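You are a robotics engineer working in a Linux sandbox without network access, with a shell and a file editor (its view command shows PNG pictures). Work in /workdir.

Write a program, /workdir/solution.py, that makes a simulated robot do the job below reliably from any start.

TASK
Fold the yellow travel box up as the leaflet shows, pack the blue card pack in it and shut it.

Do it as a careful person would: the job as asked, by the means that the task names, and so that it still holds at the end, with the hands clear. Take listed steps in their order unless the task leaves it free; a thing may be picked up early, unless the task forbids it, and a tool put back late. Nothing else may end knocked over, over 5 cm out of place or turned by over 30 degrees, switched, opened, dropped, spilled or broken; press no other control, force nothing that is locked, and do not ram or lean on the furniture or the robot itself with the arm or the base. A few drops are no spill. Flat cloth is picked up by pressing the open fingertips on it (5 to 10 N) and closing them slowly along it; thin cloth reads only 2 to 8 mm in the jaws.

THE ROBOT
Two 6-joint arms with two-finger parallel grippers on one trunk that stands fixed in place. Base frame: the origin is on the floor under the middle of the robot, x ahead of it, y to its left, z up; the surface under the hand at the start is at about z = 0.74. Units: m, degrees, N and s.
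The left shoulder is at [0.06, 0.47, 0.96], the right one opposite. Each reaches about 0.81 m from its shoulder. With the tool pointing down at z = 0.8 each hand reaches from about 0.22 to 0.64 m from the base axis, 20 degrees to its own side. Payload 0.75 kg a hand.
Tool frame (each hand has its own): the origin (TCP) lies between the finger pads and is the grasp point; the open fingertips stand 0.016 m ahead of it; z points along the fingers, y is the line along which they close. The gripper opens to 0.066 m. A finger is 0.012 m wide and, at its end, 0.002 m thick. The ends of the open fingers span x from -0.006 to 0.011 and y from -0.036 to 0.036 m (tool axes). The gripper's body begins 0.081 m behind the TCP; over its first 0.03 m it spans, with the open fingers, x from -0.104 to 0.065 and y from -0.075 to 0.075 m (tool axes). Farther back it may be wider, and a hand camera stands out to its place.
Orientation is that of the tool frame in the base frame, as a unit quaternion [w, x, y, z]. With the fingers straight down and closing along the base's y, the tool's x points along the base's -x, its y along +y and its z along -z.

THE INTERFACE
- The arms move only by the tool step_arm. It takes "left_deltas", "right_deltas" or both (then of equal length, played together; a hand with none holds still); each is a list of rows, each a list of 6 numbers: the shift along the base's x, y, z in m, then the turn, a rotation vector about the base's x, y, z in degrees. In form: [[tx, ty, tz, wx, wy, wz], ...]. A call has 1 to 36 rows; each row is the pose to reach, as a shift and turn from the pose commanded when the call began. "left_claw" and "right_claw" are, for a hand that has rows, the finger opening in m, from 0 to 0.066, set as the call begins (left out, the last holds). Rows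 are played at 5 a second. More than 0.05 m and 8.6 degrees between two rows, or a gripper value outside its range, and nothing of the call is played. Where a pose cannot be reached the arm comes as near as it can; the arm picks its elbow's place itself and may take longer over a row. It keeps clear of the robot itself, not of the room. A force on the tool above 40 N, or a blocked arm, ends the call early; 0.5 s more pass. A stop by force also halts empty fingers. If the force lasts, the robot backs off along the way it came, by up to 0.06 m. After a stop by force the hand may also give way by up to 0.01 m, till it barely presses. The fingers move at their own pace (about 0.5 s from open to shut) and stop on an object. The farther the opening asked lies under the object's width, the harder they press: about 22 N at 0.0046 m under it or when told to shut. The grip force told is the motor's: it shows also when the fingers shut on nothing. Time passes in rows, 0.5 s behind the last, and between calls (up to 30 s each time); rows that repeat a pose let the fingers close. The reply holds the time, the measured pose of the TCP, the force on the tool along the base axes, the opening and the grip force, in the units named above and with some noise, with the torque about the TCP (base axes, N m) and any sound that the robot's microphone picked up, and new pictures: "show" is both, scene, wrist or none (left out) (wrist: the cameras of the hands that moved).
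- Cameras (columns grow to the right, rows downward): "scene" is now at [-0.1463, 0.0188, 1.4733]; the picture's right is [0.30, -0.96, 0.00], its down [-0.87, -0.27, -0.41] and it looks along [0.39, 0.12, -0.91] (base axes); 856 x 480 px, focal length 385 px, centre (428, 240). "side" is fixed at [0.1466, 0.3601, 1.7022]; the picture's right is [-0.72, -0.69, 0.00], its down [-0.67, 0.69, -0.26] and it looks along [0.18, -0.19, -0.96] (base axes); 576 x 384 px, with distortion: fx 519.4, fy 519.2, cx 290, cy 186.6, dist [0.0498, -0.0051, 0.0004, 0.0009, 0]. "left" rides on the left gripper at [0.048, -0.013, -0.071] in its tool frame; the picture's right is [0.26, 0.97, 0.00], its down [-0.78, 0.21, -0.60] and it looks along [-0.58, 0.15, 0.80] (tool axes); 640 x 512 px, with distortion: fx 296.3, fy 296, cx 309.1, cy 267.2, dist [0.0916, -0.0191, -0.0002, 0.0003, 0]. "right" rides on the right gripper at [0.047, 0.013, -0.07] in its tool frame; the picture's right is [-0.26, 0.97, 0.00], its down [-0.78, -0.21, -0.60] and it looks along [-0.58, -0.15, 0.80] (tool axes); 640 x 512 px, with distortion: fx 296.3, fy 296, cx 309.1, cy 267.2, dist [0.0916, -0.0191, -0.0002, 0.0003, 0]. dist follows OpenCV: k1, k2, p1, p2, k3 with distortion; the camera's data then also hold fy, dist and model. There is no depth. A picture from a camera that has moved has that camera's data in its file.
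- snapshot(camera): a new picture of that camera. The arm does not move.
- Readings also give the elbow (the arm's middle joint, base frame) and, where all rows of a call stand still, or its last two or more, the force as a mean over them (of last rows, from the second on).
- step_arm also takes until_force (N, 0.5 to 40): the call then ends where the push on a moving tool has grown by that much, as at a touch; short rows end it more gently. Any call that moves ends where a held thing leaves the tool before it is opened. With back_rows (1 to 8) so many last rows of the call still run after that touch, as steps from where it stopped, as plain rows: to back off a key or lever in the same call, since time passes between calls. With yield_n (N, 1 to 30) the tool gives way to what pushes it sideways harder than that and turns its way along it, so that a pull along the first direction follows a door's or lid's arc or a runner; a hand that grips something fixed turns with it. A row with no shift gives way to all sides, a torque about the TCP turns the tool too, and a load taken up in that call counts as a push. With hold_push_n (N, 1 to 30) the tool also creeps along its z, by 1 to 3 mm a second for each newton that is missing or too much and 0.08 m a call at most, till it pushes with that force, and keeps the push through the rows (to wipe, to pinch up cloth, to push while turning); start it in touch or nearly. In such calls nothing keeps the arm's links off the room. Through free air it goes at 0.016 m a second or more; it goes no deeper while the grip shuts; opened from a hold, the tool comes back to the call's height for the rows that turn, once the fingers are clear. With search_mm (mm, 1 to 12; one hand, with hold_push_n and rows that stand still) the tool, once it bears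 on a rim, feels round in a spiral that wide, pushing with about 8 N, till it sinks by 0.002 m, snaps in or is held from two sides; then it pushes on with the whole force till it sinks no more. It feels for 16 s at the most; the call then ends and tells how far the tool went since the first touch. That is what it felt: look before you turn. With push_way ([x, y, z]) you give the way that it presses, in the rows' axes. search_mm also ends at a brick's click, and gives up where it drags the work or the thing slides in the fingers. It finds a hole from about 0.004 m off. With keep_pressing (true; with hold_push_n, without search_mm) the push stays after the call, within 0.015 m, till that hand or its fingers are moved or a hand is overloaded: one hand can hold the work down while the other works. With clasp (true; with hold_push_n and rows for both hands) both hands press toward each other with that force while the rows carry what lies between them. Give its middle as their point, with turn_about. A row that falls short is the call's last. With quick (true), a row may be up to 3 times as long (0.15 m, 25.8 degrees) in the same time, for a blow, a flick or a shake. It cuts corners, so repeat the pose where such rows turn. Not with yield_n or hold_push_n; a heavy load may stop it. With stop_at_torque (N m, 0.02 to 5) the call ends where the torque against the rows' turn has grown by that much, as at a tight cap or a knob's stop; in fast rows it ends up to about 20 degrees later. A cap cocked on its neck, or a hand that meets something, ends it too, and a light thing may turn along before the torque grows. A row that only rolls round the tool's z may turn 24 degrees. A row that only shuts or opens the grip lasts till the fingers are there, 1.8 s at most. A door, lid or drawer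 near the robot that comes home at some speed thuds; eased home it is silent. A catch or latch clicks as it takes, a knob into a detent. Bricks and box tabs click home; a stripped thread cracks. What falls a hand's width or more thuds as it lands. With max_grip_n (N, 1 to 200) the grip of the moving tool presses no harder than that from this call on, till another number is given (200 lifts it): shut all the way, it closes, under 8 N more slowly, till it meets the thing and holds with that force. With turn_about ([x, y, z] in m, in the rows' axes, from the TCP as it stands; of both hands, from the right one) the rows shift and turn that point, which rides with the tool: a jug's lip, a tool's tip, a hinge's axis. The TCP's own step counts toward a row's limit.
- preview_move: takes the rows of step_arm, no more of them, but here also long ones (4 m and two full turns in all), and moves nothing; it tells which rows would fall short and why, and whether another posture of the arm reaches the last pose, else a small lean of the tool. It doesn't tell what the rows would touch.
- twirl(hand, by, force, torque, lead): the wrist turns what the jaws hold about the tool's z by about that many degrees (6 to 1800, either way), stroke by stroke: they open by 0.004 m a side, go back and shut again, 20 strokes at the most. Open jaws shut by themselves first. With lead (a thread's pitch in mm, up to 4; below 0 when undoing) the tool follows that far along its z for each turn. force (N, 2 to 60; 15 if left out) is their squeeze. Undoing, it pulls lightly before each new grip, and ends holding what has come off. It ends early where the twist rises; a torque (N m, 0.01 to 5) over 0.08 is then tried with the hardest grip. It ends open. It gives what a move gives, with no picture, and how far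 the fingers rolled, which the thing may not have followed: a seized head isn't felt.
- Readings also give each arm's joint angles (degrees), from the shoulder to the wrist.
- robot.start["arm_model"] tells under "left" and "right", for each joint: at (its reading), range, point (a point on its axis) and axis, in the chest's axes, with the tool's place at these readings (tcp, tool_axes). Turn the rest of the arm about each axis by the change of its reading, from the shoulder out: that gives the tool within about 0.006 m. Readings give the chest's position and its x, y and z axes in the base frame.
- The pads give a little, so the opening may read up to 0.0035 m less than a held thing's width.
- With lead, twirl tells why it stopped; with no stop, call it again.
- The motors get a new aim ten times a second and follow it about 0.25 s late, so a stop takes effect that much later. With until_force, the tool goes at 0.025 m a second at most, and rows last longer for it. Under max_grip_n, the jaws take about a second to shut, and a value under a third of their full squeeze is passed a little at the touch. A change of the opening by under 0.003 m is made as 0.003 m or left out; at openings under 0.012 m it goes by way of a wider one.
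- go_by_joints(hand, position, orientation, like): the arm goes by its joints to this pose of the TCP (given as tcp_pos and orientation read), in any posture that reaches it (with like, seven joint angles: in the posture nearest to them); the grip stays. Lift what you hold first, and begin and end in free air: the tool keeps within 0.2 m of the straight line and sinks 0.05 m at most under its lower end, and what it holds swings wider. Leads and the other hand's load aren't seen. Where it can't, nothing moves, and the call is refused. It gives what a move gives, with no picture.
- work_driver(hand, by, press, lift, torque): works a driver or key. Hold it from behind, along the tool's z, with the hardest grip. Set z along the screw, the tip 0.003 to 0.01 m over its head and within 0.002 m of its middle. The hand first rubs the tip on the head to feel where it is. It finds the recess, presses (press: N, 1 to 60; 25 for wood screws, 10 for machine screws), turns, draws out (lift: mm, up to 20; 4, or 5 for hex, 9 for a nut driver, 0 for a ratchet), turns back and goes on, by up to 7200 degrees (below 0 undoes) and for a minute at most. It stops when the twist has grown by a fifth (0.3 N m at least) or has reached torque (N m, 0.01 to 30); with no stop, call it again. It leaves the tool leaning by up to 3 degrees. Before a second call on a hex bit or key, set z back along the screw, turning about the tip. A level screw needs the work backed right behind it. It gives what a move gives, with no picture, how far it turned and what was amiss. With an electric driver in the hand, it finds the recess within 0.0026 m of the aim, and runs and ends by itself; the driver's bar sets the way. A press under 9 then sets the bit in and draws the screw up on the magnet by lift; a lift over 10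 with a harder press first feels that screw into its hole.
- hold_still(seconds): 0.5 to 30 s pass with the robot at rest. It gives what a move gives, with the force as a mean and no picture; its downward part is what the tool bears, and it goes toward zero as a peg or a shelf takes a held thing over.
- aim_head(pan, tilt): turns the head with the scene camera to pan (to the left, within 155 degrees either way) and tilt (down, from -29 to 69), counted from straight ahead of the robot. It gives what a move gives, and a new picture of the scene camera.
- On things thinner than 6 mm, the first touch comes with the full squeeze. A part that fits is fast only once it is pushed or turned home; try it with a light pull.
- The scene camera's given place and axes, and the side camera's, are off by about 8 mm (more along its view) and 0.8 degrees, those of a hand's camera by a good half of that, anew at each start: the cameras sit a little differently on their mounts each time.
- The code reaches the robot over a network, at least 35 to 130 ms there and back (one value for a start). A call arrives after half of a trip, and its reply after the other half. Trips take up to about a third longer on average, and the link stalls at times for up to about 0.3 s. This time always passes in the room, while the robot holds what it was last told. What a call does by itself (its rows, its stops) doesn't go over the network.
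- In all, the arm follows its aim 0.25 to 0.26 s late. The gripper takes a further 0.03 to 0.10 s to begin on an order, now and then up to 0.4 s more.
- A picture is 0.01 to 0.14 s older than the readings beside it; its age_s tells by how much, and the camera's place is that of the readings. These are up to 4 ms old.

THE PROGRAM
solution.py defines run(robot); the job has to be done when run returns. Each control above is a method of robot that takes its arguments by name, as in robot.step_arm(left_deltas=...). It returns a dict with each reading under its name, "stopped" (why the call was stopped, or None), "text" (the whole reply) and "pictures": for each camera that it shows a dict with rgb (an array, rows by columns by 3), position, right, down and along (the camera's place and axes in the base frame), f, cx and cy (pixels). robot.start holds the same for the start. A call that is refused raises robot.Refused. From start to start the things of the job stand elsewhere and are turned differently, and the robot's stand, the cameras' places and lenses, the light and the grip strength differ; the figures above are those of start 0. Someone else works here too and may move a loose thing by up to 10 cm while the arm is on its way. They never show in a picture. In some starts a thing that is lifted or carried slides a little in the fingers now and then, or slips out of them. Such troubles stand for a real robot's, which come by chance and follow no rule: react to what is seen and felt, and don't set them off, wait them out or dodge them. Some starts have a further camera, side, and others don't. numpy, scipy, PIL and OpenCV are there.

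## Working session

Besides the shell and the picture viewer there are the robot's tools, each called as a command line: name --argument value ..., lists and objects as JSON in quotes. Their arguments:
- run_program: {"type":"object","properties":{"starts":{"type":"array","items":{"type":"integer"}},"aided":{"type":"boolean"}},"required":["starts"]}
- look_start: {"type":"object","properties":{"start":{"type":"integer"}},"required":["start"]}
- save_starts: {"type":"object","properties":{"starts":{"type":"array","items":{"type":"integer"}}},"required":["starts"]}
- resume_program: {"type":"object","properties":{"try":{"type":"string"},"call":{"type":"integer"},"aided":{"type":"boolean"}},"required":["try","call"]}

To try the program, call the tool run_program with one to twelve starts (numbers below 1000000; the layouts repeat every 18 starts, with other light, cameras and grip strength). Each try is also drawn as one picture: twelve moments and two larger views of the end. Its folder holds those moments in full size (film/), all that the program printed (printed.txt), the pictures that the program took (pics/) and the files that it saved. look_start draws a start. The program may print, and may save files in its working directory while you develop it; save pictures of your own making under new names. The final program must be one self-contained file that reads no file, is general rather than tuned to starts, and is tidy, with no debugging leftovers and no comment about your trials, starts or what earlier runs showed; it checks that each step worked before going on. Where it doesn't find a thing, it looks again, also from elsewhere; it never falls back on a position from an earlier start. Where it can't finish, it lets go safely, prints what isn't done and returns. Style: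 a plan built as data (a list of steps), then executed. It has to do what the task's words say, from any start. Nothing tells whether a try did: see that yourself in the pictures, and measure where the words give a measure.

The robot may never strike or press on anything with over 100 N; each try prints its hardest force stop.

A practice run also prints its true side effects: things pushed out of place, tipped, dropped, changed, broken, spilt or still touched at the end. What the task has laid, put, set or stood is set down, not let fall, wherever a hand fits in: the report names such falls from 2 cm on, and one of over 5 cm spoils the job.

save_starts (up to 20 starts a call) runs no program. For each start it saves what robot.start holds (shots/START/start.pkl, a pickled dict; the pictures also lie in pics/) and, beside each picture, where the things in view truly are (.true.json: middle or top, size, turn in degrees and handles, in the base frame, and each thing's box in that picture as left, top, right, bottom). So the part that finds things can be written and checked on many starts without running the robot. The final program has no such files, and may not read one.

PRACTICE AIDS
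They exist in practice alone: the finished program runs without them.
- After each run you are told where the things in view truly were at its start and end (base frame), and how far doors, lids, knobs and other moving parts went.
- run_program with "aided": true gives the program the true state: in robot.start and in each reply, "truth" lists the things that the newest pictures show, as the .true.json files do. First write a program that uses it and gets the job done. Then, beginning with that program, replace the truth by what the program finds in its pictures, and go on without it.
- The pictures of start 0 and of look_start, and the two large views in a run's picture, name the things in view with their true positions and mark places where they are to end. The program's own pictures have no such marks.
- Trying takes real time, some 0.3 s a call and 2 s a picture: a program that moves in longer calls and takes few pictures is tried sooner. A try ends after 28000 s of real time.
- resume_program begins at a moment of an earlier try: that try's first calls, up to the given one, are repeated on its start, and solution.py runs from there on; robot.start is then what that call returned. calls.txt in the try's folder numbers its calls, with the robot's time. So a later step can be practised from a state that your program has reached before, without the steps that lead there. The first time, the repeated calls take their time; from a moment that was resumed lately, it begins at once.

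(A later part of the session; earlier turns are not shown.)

```bash
cd /workdir; cat src/50_job*
```

```text
# ---------------------------------------------------------------- the job

@dataclass
class Spot:
    """A place for the box, unless the leaflet is so near that it would leave less than a gap, or less room from the box's middle."""
    x: float
    y: float
    gap: float = 0.027
    room: float = 0


NEAR_SPOT = Spot(0.335, 0.06)
BACK_SPOT = Spot(0.4, 0.03, gap=0.072)
FRONT_SPOT = Spot(0.4, 0.03)
WALL_SPOT = Spot(0.4, 0.03, room=0.168)
CLOSE_SPOT = Spot(0.358, 0.03)
PACK_SPOT = np.array([0.43, -0.29])


@dataclass
class Flap:
    """A flap to be lifted by an edge. The tables go by its crease's angle."""
    crease: str
    edge: tuple
    out: float
    torque: float
    holds: Holds
    lean: dict
    back: dict
    squeeze: dict
    slide: float = 0
    rub: tuple = ()
    steer: float = 0
    depth: float = 16
    lowest: float = -1
    stirs: dict = field(default_factory=dict)
    width: float = WIDE_OPEN

    def stop(self, angle, flip, lean=None, shift=(0, 0, 0), back=None):
        """The hand's pose and push with the edge swung up by an angle."""
        def table(values):
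            return np.interp(angle, list(values), list(values.values()))

        panel, out = PANELS[self.crease], bearing(self.out)
        swing = about(panel.pivot, panel.axis * angle * DEG)
        edge = np.array([*self.edge, 0]) * MM
        lean = (table(self.lean) if lean is None else lean) * DEG
        along, inside = -np.sin(lean) * out - np.cos(lean) * Z, swing.R @ Z
        outward = unit(np.cross(along, swing.R @ np.cross(Z, out)))
        face = along - 0.09 * outward
        face = unit(face - max(0, face @ inside) * inside)
        face = face * -np.sign(face @ swing.R @ out)
        tip = swing(edge + shift) + (table(self.back) if back is None else back) * MM * face
        tip[2] = max(tip[2], self.lowest * MM)
        lever = np.linalg.norm(np.cross(panel.axis, edge - panel.pivot))
        push = self.torque / lever * np.clip(0.25 + angle / 16, 0, 1) * Z - table(self.squeeze) * out
        return hand_at(tip, pointing(along, flip * outward), flip, self.width), swing.R @ push


@dataclass
class Sweep:
    """A panel to be led round by the closed fingers. Spots (mm) and tilts (heading, lean, toward) go from flat to bent."""
    crease: str
    angle: float
    force: float
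    spots: list
    tilts: list
    holds: Holds
    dwell: float = 15
    rest: float = 0.6
    stirs: dict = field(default_factory=dict)

    def between(self, values, degrees):
        return np.array([np.interp(degrees, np.linspace(0, self.angle, len(values)), each) for each in np.transpose(values)])

    def spot(self, degrees):
        return np.array([*self.between(self.spots, degrees), 0]) * MM

    def stop(self, belief, degrees, side, variant, push):
        """The pose in which the fingers just touch the panel at an angle, and their push."""
        heading, lean, toward = self.between(self.tilts, degrees) + variant
        poses = fold(belief.frame(), belief.angles() | {self.crease: degrees * DEG})
        pose = hand_at(poses[self.crease](self.spot(degrees)), belief.frame().R @ attitude(heading * side, lean, toward * side))
        normal, depth = poses[self.crease].R[:, 2], 0
        for name in (name for name in moved_by(self.crease) if poses[name].R[:, 2] @ normal > 0.7):
            local = (poses[name].inverse() @ pose)(CLOSED_FINGERS)
            depth = local[BLANK.label(local) == NAMES.index(name), 2].max(initial=depth)
        return Pose(pose.p - (depth + CARD / 2) * normal, pose.R), push * normal


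@dataclass
class Twist:
    """A panel to be pinched at a spot (mm) and led through some sets of angles, the last of which it is to rest at."""
    panel: str
    spot: tuple
    slants: tuple
    path: list
    push: tuple
    holds: Holds
    dwell: float = 15

    def stops(self, belief, grip, first, last, push=0):
        """The hand's poses from one set of angles to another."""
        angles = [belief.angles() | {name: angle * DEG for name, angle in each.items()} for each in (first, last)]
        count = 2 + int(max(abs(angles[1][name] - angles[0][name]) for name in CREASES) / (12 * DEG))
        return [(fold(belief.frame(), {name: np.interp(share, (0, 1), [each[name] for each in angles]) for name in CREASES})[self.panel] @ grip,
                 push * belief.frame().R @ self.push) for share in np.linspace(0, 1, count)]


class Folder(Bench):
    """The robot's skills with this box."""

    def recover(self, creases):
        """After a mishap: backs off, finds the box again, and measures the creases that were being worked."""
        self.withdraw()
        if not self.fit_box(self.picture("scene"), 5 * MM):
            self.locate_box(np.arange(-60, 61, 5))
        for crease in creases:
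            self.measure("right" if crease.startswith("right") else "left", crease, self.belief.angle(crease)[0])
        if not self.packed:
            self.locate_pack("scene")

    def survey(self):
        for hand in HANDS:
            self.jump(hand, parking(hand))
        self.leaflet = find_leaflet(self.belief, self.locate_box(np.arange(-180, 180, 4)))
        self.locate_pack("scene")
        self.calibrate_roughly()
        self.leaflet = find_leaflet(self.belief, self.picture("scene"))
        self.locate_pack("scene")

    def calibrate_roughly(self):
        for hand in HANDS:
            side, frame = SIDE[hand], self.belief.frame()
            spots = [hand_at(frame.p + [0.03, side * away, 0.15], attitude(-20 * side, lean, 100 * side))
                     for away, lean in ((0.05, 10), (0.1, 20), (0.15, 30), (0.2, 35))]
            room = Room(self.surroundings(), self.body(other(hand)))
            self.travel(hand, self.choose(hand, [(k * MM, [spot], spot) for k, spot in enumerate(spots)], WIDE_OPEN, room),
                        WIDE_OPEN, show="wrist")
            view = self.picture(hand)
            self.belief.fit(view, self.belief.finger_edges)
            if not self.fit_box(view, 0):
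                raise Failed("the box is not where it was")
            self.park(hand)

    def calibrate(self):
        for hand in HANDS:
            side = SIDE[hand]
            for point, R in (((-10, 130, 70), attitude(-90 * side, 25, 80 * side)), ((40, 120, 60), attitude(0, 35, 80 * side)),
                             ((0, 130, 70), attitude(-170 * side, 10, 90 * side))):
                self.travel(hand, self.belief.frame() @ hand_at(np.array(point) * [1, side, 1] * MM, R), WIDE_OPEN, show="wrist")
                self.look(hand, 0)

    def find_pack_below(self, hand, R):
        """Brings the hand over the pack and finds it closely."""
        for _ in range(3):
            self.travel(hand, hand_at(self.pack.p + 0.1 * Z, R), WIDE_OPEN, show="wrist")
            if self.locate_pack(hand):
                return
        raise Failed("the pack is never where it was")

    def clear_pack(self):
        """Slides the pack aside under the closed fingers."""
        hand, R = "right", attitude(30, 10, -90)
        self.find_pack_below(hand, R)
        start, end = (hand_at([*place[:2], TABLE_Z + 24 * MM], R) for place in (self.pack.p, PACK_SPOT))
        self.move({hand: [raised(start, 0.03), raised(start, 6 * MM)]}, grip={hand: 0})
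        pull = 2 * unit(end.p - start.p) - 6 * Z
        self.move({hand: [(start, -6 * Z), (start, pull), (end, pull), (end, -4 * Z)]}, speed=0.06)
        self.move({hand: [raised(end, 0.01), raised(end, 0.07)]})
        self.move({hand: [raised(end, 0.09)]}, grip={hand: WIDE_OPEN}, pause=2, show="wrist")
        self.locate_pack(hand)

    def pack_is_clear(self):
        return np.linalg.norm(self.pack.p[:2] - PACK_SPOT) < 0.04

    def limit(self, spot):
        """How far out the leaflet lets the box's middle lie."""
        cloud = np.vstack([pose(PANEL_CLOUDS[name]) for name, pose in fold(Pose(), self.belief.angles()).items()])
        foot = self.leaflet[np.abs(self.leaflet[:, 1] - spot.y) < 0.15, 0].min(initial=1)
        return foot - max(spot.room, (cloud @ [1, 0, -0.15]).max() + spot.gap)

    def frame_at(self, spot):
        return Pose([min(spot.x, self.limit(spot)), spot.y, self.belief.frame().p[2]])

    def lies_at(self, spot, slack=1.0):
        shift, turned = self.belief.frame().gap(self.frame_at(spot))
        return shift < slack * 15 * MM and turned < slack * 5 * DEG and self.belief.frame().p[0] < self.limit(spot) + 9 * MM

    def drag_box(self, spot):
        """Slides the box to a spot, square to the robot, under the closed fingers of both hands."""
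        def spots(hand):
            if self.belief.angle(hand + " outer")[0] < 5:
                return [(0, 150, 1), (0, 115, 1), (140, 95, 1)][:3 if self.belief.angle("back")[0] < 5 else 2]
            return [(-10, 86.5, 48)] if self.belief.angle(hand + " top")[0] > 80 else [(-20, 55, 1), (0, 55, 1)]

        self.let_go()
        self.park("right")
        frame, goal, grips = self.belief.frame(), self.frame_at(spot), {}
        frames = [frame.toward(goal, share) for share in (0, 0.5, 1)]
        room = Room(self.surroundings(), *[box_cloud(each, self.belief.angles()) for each in frames])
        for hand in HANDS:
            ways, beside = [], Room(arm=[frame(grip(gripper_cloud(0))) for grip in grips.values()])
            for (k, (u, v, w)), (cost, R) in product(enumerate(spots(hand)), pressing_attitudes(hand)):
                grip = hand_at(np.array([u, v * SIDE[hand], w]) * MM, R)
                if beside.clearance(frame(grip(gripper_cloud(0, False)))) > 15 * MM:
                    ways.append((cost + k * 2 * MM, [each @ grip for each in frames], grip))
            grips[hand] = self.choose(hand, ways, 0, room)
            self.travel(hand, raised(frame @ grips[hand], 0.04), 0, show="wrist")
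            self.look(hand)
        frame = self.belief.frame()
        frames = [frame.toward(goal, share) for share in np.linspace(0, 1, 5)]
        self.move({hand: [raised(frame @ grip, 5 * MM), (frame @ grip, -6 * Z)] for hand, grip in grips.items()}, speed=0.04)
        paths = {}
        for hand, grip in grips.items():
            pull = 2 * unit((goal @ grip).p - (frame @ grip).p) - 6 * Z
            paths[hand] = [(each @ grip, pull) for each in frames] + [(goal @ grip, -6 * Z)]
        self.move(paths, speed=0.05, spin=15)
        self.move({hand: [raised(self.aim(hand), 4 * MM), raised(self.aim(hand), 0.07)] for hand in HANDS}, show="wrist")
        self.belief.place(*goal.p[:2], 0, 10 * MM, 4 * DEG)
        for hand in HANDS:
            self.look(hand, 0)

    def plan_lift(self, hand, flap, angles, *entry):
        """Picks the way round for the hand, which comes in by `entry`. Also gives what the other hand must keep clear of."""
        frame, ways = self.belief.frame(), []
        for flip in (1, -1):
            poses = [frame @ flap.stop(angle, flip, *more)[0] for angle, *more in [*entry, *zip(angles)]]
            middle = frame(np.array([np.mean(flap.holds.us), np.mean(flap.holds.vs), 0]) * MM)
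            ways.append((4 * MM * (poses[0].R[:, 0] @ (middle - poses[0].p) < 0), poses, (flip, poses)))
        flip, poses = self.choose(hand, ways, flap.width, Room(self.surroundings(), self.box(but=moved_by(flap.crease))))
        return flip, [self.sweep(hand, poses, flap.width)] + [self.box({flap.crease: angle}) for angle in angles]

    def swing_up(self, hand, flap, flip, first, last, dwell):
        """Swings a flap up from one angle to another, holds it there a while and lets it spring back."""
        def stop(angle):
            pose, push = flap.stop(angle, flip)
            line, out = self.held.p - pose([TIP_X, flip * flap.width / 2, TIP_Z]), bearing(flap.out)
            aside = np.cross(Z, out) * np.clip(line @ np.cross(Z, out) / abs(line @ out), -1, 1)
            return self.on_box(pose, push - flap.steer * min(0, push @ out) * aside)

        for a, b in zip((first, 30, 90, 130), (30, 90, 130, last)):
            a, b = max(a, first), min(b, last)
            if a < b:
                glance = 60 < b < last - 15
                self.move({hand: [stop(each) for each in np.linspace(a, b, 7)]}, speed=0.03, spin=20, show="wrist" if glance else "none")
                if glance:
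                    self.belief.expect(flap.crease, b - 4, 8)
                    self.fit_box(self.picture(hand))
        self.take(self.robot.hold_still(seconds=dwell))
        rest = 4 + (0.44 + 0.0065 * dwell) * last
        self.belief.expect_all({flap.crease: rest} | flap.stirs)
        self.move({hand: [self.on_box(flap.stop(each, flip)[0]) for each in np.linspace(last, max(5, rest - 16), 6)]}, speed=0.06)
        self.move({hand: [drawn_back(self.aim(hand), (flap.depth + 24) * MM)]}, show="wrist")
        self.measure(hand, flap.crease, rest)

    def raise_flap(self, hand, flap, angles, dwell):
        """Reaches under a flap that already stands off the table, and swings it up to the first of some angles that there is room for."""
        first, shift = self.belief.angle(flap.crease)[0] - 10, flap.depth * MM * bearing(flap.out)
        for angle in angles:
            try:
                flip, obstacles = self.plan_lift(hand, flap, np.linspace(first, angle, 6), (first, None, shift))
                self.hold(other(hand), flap.holds, *obstacles)
                break
            except NoRoom:
                if angle == angles[-1]:
                    raise
        outside = flap.stop(first, flip, shift=shift)[0]
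        self.travel(hand, self.belief.frame() @ raised(outside, 20 * MM), flap.width, show="wrist")
        self.look(hand)
        for pose in (outside, flap.stop(first, flip)[0]):
            self.move({hand: [self.on_box(pose)]}, speed=0.04)
        self.swing_up(hand, flap, flip, first, angle, dwell)

    def tip_and_raise(self, hand, flap, angle, dwell):
        """While the other hand tips the box back by its lid, a fingertip slips under the front flap; then it swings the flap up."""
        if self.belief.angle(flap.crease)[0] > 20:
            return self.raise_flap(hand, flap, (angle,), dwell)
        helper, first, shift = other(hand), 15, flap.depth * MM * bearing(flap.out)

        def tipping(way, *tilts):
            back = self.belief.angles()["back"]
            lids = [fold(self.belief.frame(), self.belief.angles() | {"back": back - tilt * DEG})["lid"] for tilt in tilts]
            return [hand_at(lid(way[0] * MM), self.belief.frame().R @ way[1]) for lid in lids]

        self.let_go()
        flip, obstacles = self.plan_lift(hand, flap, np.linspace(first, angle, 7), (first, None, shift))
        spot, ways = self.pick_hold(helper, flap.holds, *obstacles), []
        for (k, (u, v)), (cost, R) in product(enumerate(product((200, 235), (15, 40))), pressing_attitudes(helper)):
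            way = np.array([u, v * SIDE[helper], 2]), R
            ways.append((cost + k * MM, tipping(way, -2, -9), way))
        way = self.choose(helper, ways, 0, Room(self.surroundings(), self.box(), arm=obstacles[0][:2]), 12 * MM)
< truncated lines 295-405 >
... squeezes it home against the other."""
        side = SIDE[hand]

        def stop(v, w, lean, width, *push):
            R = turn(-12 * DEG * Y) @ attitude(0, lean, 90 * side)
            return self.on_box(hand_at(np.array([-32, v * side, w]) * MM, R, -side, width * MM), (0, push[0] * side, push[1]))

        def rising():
            if self.belief.angle(hand + " top")[0] > 30:
                return ROLL_AGAIN
            first = np.clip(self.belief.angle(hand + " outer")[0] - 6, 16, 65)
            rows = [(90.6 + 97.4 * np.cos(a), 97.4 * np.sin(a) - 17, 30, 50, -1.2 * np.sin(a), 1.2 * np.cos(a))
                    for a in np.linspace(first, 80, 6) * DEG]
            return [(rows[0][0] + 14, *rows[0][1:4], 0, 0)] + rows + ROLL_OVER

        poses = [stop(*row)[0] for row in rising() + FOLD_DOWN]
        self.hold(other(hand), holds, self.sweep(hand, poses, 0.05))
        self.travel(hand, drawn_back(poses[0], 0.06), 0.05, show="wrist")
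        self.look(hand)
        self.move({hand: [stop(*rising()[0])]})
        self.move({hand: [stop(*row) for row in rising()]}, speed=0.04)
        for before, row in zip(ROLL_OVER[-1:] + FOLD_DOWN, FOLD_DOWN):
            self.move({hand: [stop(*row)]}, speed=0.03, spin=15, grip={hand: before[3] * MM}, pause=1)
        self.clicks = 0
        self.grip(hand, 0, 7, max_grip_n=8)
        self.let_go()
        for squeeze in (200, 8):
            self.grip(hand, 0, 6, max_grip_n=squeeze)
        for push in (8, 12, 16, 20):
            if not self.tabs_clicked():
                self.move({hand: [stop(85, 9, 0, 6, 0, -push)]}, speed=0.02, pause=2)
        self.move({hand: [(self.tool(hand), -2 * Z)]}, speed=0.02)
        self.move({hand: [self.aim(hand)]}, grip={hand: 0.03}, pause=3, max_grip_n=200)
        self.move({hand: [drawn_back(self.aim(hand), 0.075)]}, show="wrist")
        self.measure_wall(hand)

    def measure_wall(self, hand):
        """A rolled wall either stands or has sprung back half open."""
        for outer, top, inner in ((90, 90, 90), (51, 58, 50)):
            self.belief.expect_all({hand + " top": top, hand + " inner": inner})
            with suppress(Failed):
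                self.measure(hand, hand + " outer", outer)
                if self.belief.angle(hand + " outer")[0] > outer - 10:
                    return

    def press_on(self, hand, spot, force, seconds):
        """Presses the closed fingers down on a spot (mm) of the box."""
        spot = np.array(spot) * MM
        ways = [(cost, [self.belief.frame() @ hand_at(spot, R)], hand_at(spot, R)) for cost, R in pressing_attitudes(hand)
                if abs(R[0, 1]) > 0.9 and abs(R[1, 2]) < 0.1]
        pose = self.choose(hand, ways, 0, Room(self.surroundings(), self.box(), arm=[self.body(other(hand))]))
        self.travel(hand, self.belief.frame() @ raised(pose, 0.045), 0, show="wrist")
        self.look(hand)
        self.move({hand: [self.on_box(raised(pose, 6 * MM)), self.on_box(pose, -force * Z)]}, speed=0.03, pause=5 * seconds)
        self.move({hand: [self.on_box(raised(pose, 2 * MM)), self.on_box(raised(pose, 0.05))]}, show="wrist")

    def seat_wall(self, hand):
        """Presses a rolled wall's top down, so that its tabs go home."""
        self.press_on(hand, (-5, 86.5 * SIDE[hand], 48), 9 + 3.5 * self.attempt, 1)
        self.look(hand)

    def tabs_clicked(self):
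        return self.clicks >= 2

    def trust_wall(self, hand):
        """From now on a side wall stays square; once both do, so do the front and the back."""
        self.belief.lock(*[f"{hand} {name}" for name in ("outer", "top", "inner", "front ear", "back ear")])
        if other(hand) + " outer" in self.belief.locked:
            self.belief.lock("front", "back")

    def load_pack(self):
        """Lifts the pack over the side wall, sets it down on the box's floor and sees that it lies there."""
        hand = "right"
        self.let_go()
        self.park(other(hand))
        self.find_pack_below(hand, attitude(0, 8, 180))
        goal, ways = Pose([-2 * MM, 0, CARD / 2]), []
        for heading, lean in product((0, 180), (8, 13, 18, 21)):
            grip = hand_at(np.array([-12, 0, 6]) * MM, attitude(heading, lean, 180))
            ways.append((lean * 0.2 * MM, [self.pack @ grip, self.belief.frame() @ goal @ grip], grip))
        grip = self.choose(hand, ways, WIDE_OPEN, Room(self.box(), self.leaflet, ROBOT_PLATE), 3 * MM)
        self.travel(hand, raised(self.pack @ grip, 0.05), WIDE_OPEN, show="wrist")
        if not self.locate_pack(hand):
            raise Failed("the pack has been moved")
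        self.move({hand: [self.pack @ grip]}, speed=0.06)
        self.grip(hand, 0, 5)
        try:
            self.carry(hand, grip, goal)
        finally:
            self.carrying = False
            self.grip(hand, WIDE_OPEN)
        self.move({hand: [drawn_back(self.aim(hand), 0.08)]}, show="wrist")
        self.look(hand)
        self.locate_pack(hand)

    def carry(self, hand, grip, goal):
        if not 0.045 < self.arms[hand].width < 0.06:
            raise Failed("the fingers have missed the pack")
        self.carrying = True
        self.move({hand: [raised(self.aim(hand), 0.015)]}, speed=0.05)
        beside = Pose([0, -0.15, 0])
        self.move({hand: [self.on_box(raised(beside @ grip, 0.015)), self.on_box(raised(beside @ grip, 0.062)),
                          self.on_box(raised(goal @ grip, 0.062)), self.on_box(raised(goal @ grip, 0.012))]}, show="wrist")
        self.fit_box(self.picture(hand))
        self.carrying = False
        self.move({hand: [self.on_box(goal @ grip, -3 * Z)]}, speed=0.03)

    def pack_is_in(self):
        u, v, _ = self.belief.frame().inverse()(self.pack.p)
        self.packed = -14 * MM < u < 20 * MM and abs(v) < 50 * MM
        return self.packed

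    def squeeze_wing(self, hand, holds):
        """Slides the open fingers over the lid's edge, so that one tips the wing in, and squeezes the wing toward the lid."""
        side, gap, ways = SIDE[hand], 21 - 2 * self.attempt, []

        def stop(way, v, ahead, push=0):
            slant, flip = way
            lid = self.belief.poses()["lid"]
            grip = hand_at(np.array([175, v * side, ahead]) * MM, pointing(bearing(-side * (90 + slant)), flip * Z))
            return lid @ grip, lid.R @ (-side * push * Y)

        path = [(118, 4), (100, 5, 0.5), (90, 11, 2), (80, 13, 3.5), (64, 13, 3), (44, gap / 2, 2)]
        for way in product((15, 5, 25), (1, -1)):
            poses = [stop(way, *row)[0] for row in [(170, 4)] + path]
            ways.append((abs(way[0] - 15) * 0.1 * MM, poses, (way, poses)))
        way, poses = self.choose(hand, ways, 0.05, Room(self.surroundings(), self.box(but=moved_by("lid"))))
        self.hold(other(hand), holds, self.sweep(hand, poses, 0.05), self.box({hand + " wing": 150}))
        self.travel(hand, poses[0], 0.032, show="wrist")
        self.look(hand)
        self.move({hand: [stop(way, *path[0])]})
        for part in (path[:3], path[3:5]):
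            self.move({hand: [stop(way, *row) for row in part]}, speed=0.03)
        self.move({hand: [stop(way, *path[5])]}, speed=0.02, grip={hand: gap * MM}, pause=2)
        self.take(self.robot.hold_still(seconds=15))
        self.move({hand: [stop(way, 46, 20)]}, grip={hand: 0.056}, speed=0.03, pause=1)
        self.belief.expect(hand + " wing", 86, 6)
        self.move({hand: [stop(way, 150, 20)]}, show="wrist")
        self.measure(hand, hand + " wing", 86)

    def tuck_in(self, hand):
        """With the other hand behind the box, two fingers astride the lid's front edge lead the tuck flap in and press the lid shut."""
        back, side, width, reach = other(hand), SIDE[hand], 42 * MM, 31 * MM
        self.let_go()

        def stop(way, lid, tuck, force=0, opening=width, shift=(0, 0, 0)):
            flip, aside = way
            poses = fold(Pose(), {"back": 90 * DEG, "lid": lid * DEG, "tuck": tuck * DEG})
            behind = np.sqrt(width ** 2 - (reach * np.sin(tuck * DEG)) ** 2) - reach * np.cos(tuck * DEG)
            front = poses["tuck"]([0.2127 + reach, -10 * MM * side, -CARD / 2])
            rear = poses["lid"]([0.2127 - behind, -10 * MM * side, -CARD / 2 - 1 * MM])
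            lean = max(0, np.arcsin(unit(rear - front)[2]) / DEG)
            pose = hand_at(front + np.array(shift) * MM, turn(-side * aside * DEG * X) @ attitude(flip * 90, lean, 180), flip, width)
            pose = pose @ Pose([0, flip * (opening - width) / 2, 0])
            return self.on_box(pose, force * poses["tuck"].R[:, 2] + 1.5 * poses["lid"].R[:, 2] * (force > 0))

        def pressing(lid, lean, opening=width, force=2):
            flip, aside = way
            rear = fold(Pose(), {"back": 90 * DEG, "lid": lid * DEG})["lid"]([0.175, -10 * MM * side, -CARD / 2])
            R = turn(-side * aside * DEG * X) @ attitude(flip * 90, lean, 180)
            return self.on_box(hand_at(rear, R, -flip, opening), -force * Z)

        lid, tuck = self.belief.angle("lid")[0], self.belief.angle("tuck")[0]
        path = [(lid, tuck, 0, width, (-3, 0, 14)), (lid, tuck, 0), (lid + 5, tuck + 15, 1), (50, 82, 3), (57, 96, 3), (61, 104, 3), (64, 106, 3), (71, 104, 3)]
        ways = []
        for way in product((1, -1), (10, 20, 0)):
            poses = [stop(way, *row)[0] for row in path]
            ways.append((abs(way[1] - 10) * 0.1 * MM, poses, (way, poses)))
        way, poses = self.choose(hand, ways, WIDE_OPEN, Room(self.surroundings(), self.box(but=moved_by("lid"))))
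        ways = []
        for heading, lean, toward in product((-40, -20, 60, -120), (35, 45), (50, 65)):
            pose = hand_at(np.array([60.5, -10 * side, 36]) * MM, attitude(-heading * side, lean, -toward * side))
            ways.append((0, [self.belief.frame() @ pose], pose))
        brace = self.choose(back, ways, 0, Room(self.surroundings(), self.box(), arm=self.sweep(hand, poses, width)))
        self.park(hand)
        self.travel(back, self.belief.frame() @ Pose(brace.p + [0.015, 0, 0.015], brace.R), 0, show="wrist")
        self.look(back)
        self.move({back: [self.on_box(brace)]}, speed=0.04)
        self.travel(hand, raised(poses[0], 0.03), width, show="wrist")
        self.look(hand)
        self.move({hand: [stop(way, *row) for row in path[:2]]}, speed=0.04)
        more = {each: np.zeros(3) for each in HANDS}
        for part in (path[2:4], path[4:5], path[5:6], path[6:7], path[6:7], path[7:]):
            stops = [stop(way, *row) for row in part]
            self.move({hand: [(pose, push + more[hand]) for pose, push in stops],
                       back: [(self.on_box(brace)[0], more[back] - 0.7 * push * [1, 1, 0]) for _, push in stops]}, speed=0.03)
            for each in HANDS:
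                more[each] = more[each] + 0.7 * self.arms[each].lacking()
        self.move({hand: [pressing(72, 18), pressing(74, 8)], back: [self.on_box(brace)]}, speed=0.03)
        self.move({hand: [pressing(74, 8, WIDE_OPEN)]}, grip={hand: WIDE_OPEN}, speed=0.03, pause=1)
        self.move({hand: [pressing(82, 8, WIDE_OPEN), pressing(90, 8, WIDE_OPEN, 6)]}, speed=0.02, pause=3)
        self.take(self.robot.hold_still(seconds=15))
        self.move({hand: [raised(self.aim(hand), 0.004), raised(self.aim(hand), 0.07)],
                   back: [self.on_box(Pose(brace.p + [0.008, 0, 0.004], brace.R)), self.on_box(Pose(brace.p + [0.015, 0, 0.04], brace.R))]},
                  speed=0.05, show="wrist")
        self.belief.expect("tuck", 90, 4)
        self.measure(hand, "lid", 90)
        if self.belief.angle("lid")[0] < 70:
            self.measure(hand, "tuck", 55)

    def press_lid(self, hand):
        self.press_on(hand, (-35, 10 * SIDE[hand], 47), 6 + 2 * self.attempt, 6)
        self.measure(hand, "lid", 90)


WING = Flap("left wing", (160, 120.5), 90, 0.08, Holds((170, 150, 135), (0, 20, -25, -50)),
            lean={0: 35}, back={0: 5, 15: 8}, squeeze={10: 3, 30: 1.5}, slide=22, rub=(13, 9))
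BACK = Flap("back", (165, 82.8), 90, 0.19, Holds((0, -20, -40), (0, -20, -40, -60)),
            lean={0: 52}, back={0: -22, 10: -6, 25: 10, 45: 18}, squeeze={15: 1.5, 60: 0.5}, depth=45, lowest=7)
FRONT = Flap("front", (-102, 62), 180, 0.19, Holds((20, 33, 10), (0, -15, -30, -45, -60)),
             lean={0: 28, 40: 25, 70: 25, 153: 42}, back={0: 10, 80: 11}, squeeze={5: 3, 25: 1.5, 50: 0}, steer=0.7,
             stirs={"left front ear": -13, "right front ear": -13})


BESIDE_FLOOR = Holds((-12, -24, 0), (-110, -120, -130, -150), 0.05)
BACK_OVER = Sweep("back", 158, 2, [(180, 70), (180, 70), (130, 68)], [(160, 58, 105), (160, 55, 72), (168, 50, 66)],
                  BESIDE_FLOOR, rest=0.57,
                  stirs={"lid": 7, "front": 78, "left back ear": -11, "right back ear": -11, "left wing": 14})


BACK_HALF = Sweep("back", 118, 2, [(180, 70), (180, 70), (160, 69)], [(160, 58, 105), (160, 56, 80), (164, 52, 69)],
                  BESIDE_FLOOR, rest=0.57)
FRONT_NUDGE = Sweep("front", 96, 3, [(-92, 50)] * 2, [(-80, 25, 120)] * 2,
                    Holds((0, -15, 15, -30), (20, 0, -25, -45, -65, -115, -140)), 1, 0.92)


def lid_back(angle):
    return Twist("lid", (122, 64), (35, 25, 45), [{"back": 92, "lid": 0}, {"back": 92, "lid": -angle}, {"back": 91, "lid": -0.55 * angle}],
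                 (-4, 0, 0), Holds((-20, -35, -5), (0, 25, -25, 45, -45)), 5)


FLOOR_FRONT = Holds((-20, -35), (45, 60, -45, -60))
TUCK = Twist("tuck", (236, 60), (28, 22), [{"tuck": 92}, {"tuck": 48}], (0, 0, 0), FLOOR_FRONT, 1)


LID_DOWN = Twist("tuck", (236, 60), (18, 12, 25), [{"lid": 52}, {"lid": 28}], (0, 0, -4), None, 10)


def wing(hand):
    return Twist(hand + " wing", (175, 103), (42, 45, 38), [{hand + " wing": 85}, {hand + " wing": 45}], (0, 0, 0), FLOOR_FRONT, 5)


def ear(hand, wall):
    side, way = SIDE[hand], {"front": -1, "back": 1}[wall]
    tilts = {"front": [(-25, 46, 104), (0, 48, 108), (20, 45, 85)], "back": [(-50, 45, 78), (-40, 45, 90), (5, 47, 110)]}[wall]
    return Sweep(f"{hand} {wall} ear", 148, 1.2, [(way * u, side * v) for u, v in ((64, 130), (74, 129), (68, 129))], tilts,
                 Holds((0, -15, 15, -30), (0, 20, -25, -45, -65)).on(side))


def side_flap(hand):
    side = SIDE[hand]
    return Flap(hand + " outer", (-8, 187.5 * side), 90 * side, 0.13, Holds((-15, -25, 0, 15), (0, -20, -30, -40)).on(side),
                lean={0: 30}, back={0: 6, 35: 9, 80: 14}, squeeze={10: 3, 30: 2, 60: 0}, slide=-16 * side, rub=(6, 5), width=0.056)


# The inner fingertip's way in rolling a side wall over: v, w (mm), lean, opening (mm), push along v and w (N).
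ROLL_OVER = [(92, 82, 30, 50, -2.5, 0), (73, 79, 30, 50, -2.5, -1.5), (61, 68, 30, 50, -1.5, -2.5), (57, 59, 30, 50, 0, -3)]
ROLL_AGAIN = [(108, 84, 30, 50, 0, 0), (96, 70, 30, 50, 0, 0), (75, 66, 30, 50, -2.5, -0.5), ROLL_OVER[-1]]
FOLD_DOWN = [(54, 49, 22, 42, 0, -3), (55, 39, 13, 38, 0, -3), (60, 28, 9, 33, 0, -2.5), (66, 18, 6, 27, 0, -2), (73, 11, 3, 19, 0, -1), (85, 9, 0, 6, 0, 0)]
```

```bash
cd /workdir; sed -n 293,408p src/50_job.py
```

```text
            ways.append((cost + k * MM, tipping(way, -2, -9), way))
        way = self.choose(helper, ways, 0, Room(self.surroundings(), self.box(), arm=obstacles[0][:2]), 12 * MM)
        outside = flap.stop(first, flip, shift=shift)[0]
        self.travel(hand, self.belief.frame() @ raised(outside, 20 * MM), flap.width, show="wrist")
        self.look(hand)
        self.move({hand: [self.on_box(outside)]}, speed=0.04)
        self.travel(helper, tipping(way, -15)[0], 0, show="wrist")
        self.belief.expect("back", self.belief.angle("back")[0], 5)
        self.look(helper)
        self.move({helper: tipping(way, -4, 3, 10 + 2 * self.attempt)}, speed=0.04)
        self.move({hand: [self.on_box(flap.stop(first, flip)[0])]}, speed=0.03)
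        self.move({helper: tipping(way, 3, -4, -12)}, speed=0.03)
        self.travel(helper, self.belief.frame() @ drawn_back(spot, 25 * MM), 0)
        self.press_down(helper, spot)
        self.belief.expect(flap.crease, first, 6)
        self.look(hand, 4 * MM)
        self.swing_up(hand, flap, flip, first, angle, dwell)

    def scoop(self, hand, flap, angle):
        """Works a fingertip under the edge of a flat flap and bends it up a little."""
        out = bearing(flap.out)
        along, start = np.cross(Z, out) * np.sign(flap.slide), -abs(flap.slide)
        flip, obstacles = self.plan_lift(hand, flap, np.linspace(0, angle, 4), (0, 4, (start * along + 10 * out + 24 * Z) * MM, 0),
                                         (0, 4, start * MM * along, 0))
        self.hold(other(hand), flap.holds, *obstacles)

        def stop(lean, way, away, height, push=0, down=0, drag=0):
            pose = flap.stop(0, flip, lean, (way * along + away * out + (height - 1) * Z) * MM, 0)[0]
            return self.on_box(pose, drag * along - push * out - down * Z)

        def felt(lean):
            tip = [TIP_X, flip * flap.width / 2, TIP_Z]
            miss = self.belief.frame().R.T @ (self.tool(hand)(tip) - stop(lean, 0, 0, 0)[0](tip)) / MM
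            return miss @ along, miss @ out, miss[2]

        def braced(push):
            return self.aim(other(hand)), self.on_box(Pose(), max(0, push - 5) * out - HOLDING * Z)[1]

        self.travel(hand, stop(4, start, 10, 25)[0], flap.width, show="wrist")
        self.look(hand)
        lean, (rise, force) = flap.lean[0], flap.rub
        for push in force + np.arange(3):
            self.move({hand: [stop(4, start, 6, 8)]})
            self.move({hand: [stop(4, start, 5, 0, 0, 4), stop(4, start, 0, 0, 6, 4), stop(4, start, 0, 0, max(6, push), 3)],
                       other(hand): [braced(0), braced(0), braced(push)]}, speed=0.02)
            way, away, table = felt(4)
            self.move({hand: [stop(4, way, away - height ** 2 / 80, table + height, push - height / 6) for height in np.linspace(0, rise, 4)]}, speed=0.01)
            self.move({hand: [stop(4, way, away + 1, table + rise - 1), stop(4, way, away + 7, table + rise)], other(hand): [braced(0)]}, speed=0.012)
            self.move({hand: [stop(10, start, away + 5, table, 0, 4), stop(10, start, away, table, 6, 4)]}, speed=0.02)
            self.move({hand: [stop(12, start * 0.8, away, table, 5, 3, 3), stop(lean, 0, away - 4, table, 5, 2, 3)]}, speed=0.015, spin=15)
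            if felt(lean)[1] < away - 2.2:
                break
            self.move({hand: [stop(lean, 0, away + 3, table + 1), stop(lean, 0, away + 8, table + 8)]}, speed=0.03)
        else:
            raise Failed("the fingertip did not get under the card")
        self.belief.expect(flap.crease, 4, 4)
        self.look(hand)
        self.swing_up(hand, flap, flip, 8, angle, 2)

    def sweep_round(self, hand, sweep):
        """Leads a panel round its crease with the closed fingers on its outer face, holds it there and lets it go."""
        name, angle, now = sweep.crease, sweep.angle + 3 * self.attempt, self.belief.angle(sweep.crease)[0]
        margin = 10 * MM / np.linalg.norm(np.cross(PANELS[name].axis, sweep.spot(0) - PANELS[name].pivot)) / DEG

        def stops(a, b, variant, push=0):
            angles = np.linspace(a, b, 2 + int(abs(b - a) / 10))
            return [sweep.stop(self.belief, each, SIDE[hand], variant, push) for each in angles]

        ways = []
        for variant in product((0, -20, 20), (0, -6, 6), (0, -12, 12, 24)):
            poses = [pose for pose, _ in stops(now - margin, angle, variant)][::-2][::-1]
            ways.append((np.abs(variant) @ [0.1, 0.3, 0.2] * MM, poses, (variant, poses)))
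        variant, poses = self.choose(hand, ways, 0, Room(self.surroundings(), self.box(but=moved_by(name))), 3 * MM, True)
        self.hold(other(hand), sweep.holds, self.sweep(hand, poses, 0),
                  *[self.box({name: each}) for each in np.linspace(now, angle, 6)])
        self.travel(hand, drawn_back(stops(now - margin, now, variant)[0][0], 0.06), 0, show="wrist")
        self.look(hand)
        self.move({hand: stops(now - margin, now, variant)[:1]})
        self.move({hand: stops(now, angle, variant, sweep.force)}, speed=0.05)
        self.take(self.robot.hold_still(seconds=sweep.dwell))
        self.belief.expect_all({name: sweep.rest * angle} | sweep.stirs)
        self.move({hand: stops(angle, (sweep.rest - 0.05) * angle - margin, variant)}, speed=0.06)
        self.move({hand: [drawn_back(self.aim(hand), 0.06)]}, show="wrist")
        self.measure(hand, name, sweep.rest * angle)

    def twist(self, hand, twist):
        """Pinches a panel from its side, bends it by the wrist, holds it there and lets it go."""
        side, ways = SIDE[hand], []
        bent, rest = twist.path[-2:]
        for (k, slant), flip in product(enumerate(twist.slants), (1, -1)):
            grip = hand_at(np.array([twist.spot[0], twist.spot[1] * side, 0]) * MM, pointing(bearing(-side * (90 + slant)), flip * Z))
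            poses = [pose for a, b in zip([{}] + twist.path, twist.path[:-1]) for pose, _ in twist.stops(self.belief, grip, a, b)]
            ways.append((k * MM, [drawn_back(poses[0], 0.07)] + poses, (grip, poses)))
        grip, poses = self.choose(hand, ways, 0.04, Room(self.surroundings(), self.box(but=moved_by("lid"))))
        if twist.holds:
            self.hold(other(hand), twist.holds, self.sweep(hand, poses, 0.04), *[self.box(each) for each in twist.path])
        else:
            self.let_go()
            self.park(other(hand))
        self.travel(hand, drawn_back(poses[0], 0.075), 0.05, show="wrist")
        self.look(hand)
        self.move({hand: twist.stops(self.belief, grip, {}, {})[:1]}, speed=0.06)
        self.move({hand: [self.aim(hand)]}, grip={hand: 0}, pause=4)
        self.move({hand: [stop for a, b in zip([{}] + twist.path, twist.path[:-1]) for stop in twist.stops(self.belief, grip, a, b, 1)]}, speed=0.05)
        self.take(self.robot.hold_still(seconds=twist.dwell))
        self.move({hand: twist.stops(self.belief, grip, bent, rest, 0.5)}, speed=0.05)
        self.move({hand: [self.aim(hand)]}, grip={hand: 0.04}, pause=3)
        self.belief.expect_all(rest)
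        self.move({hand: [drawn_back(self.aim(hand), 0.075)]}, show="wrist")
        self.measure(hand, *list(rest.items())[-1])

    def roll_wall(self, hand, holds):
        """Rolls a side wall's inner panel over the ears with one finger, and squeezes it home against the other."""
        side = SIDE[hand]

        def stop(v, w, lean, width, *push):
```

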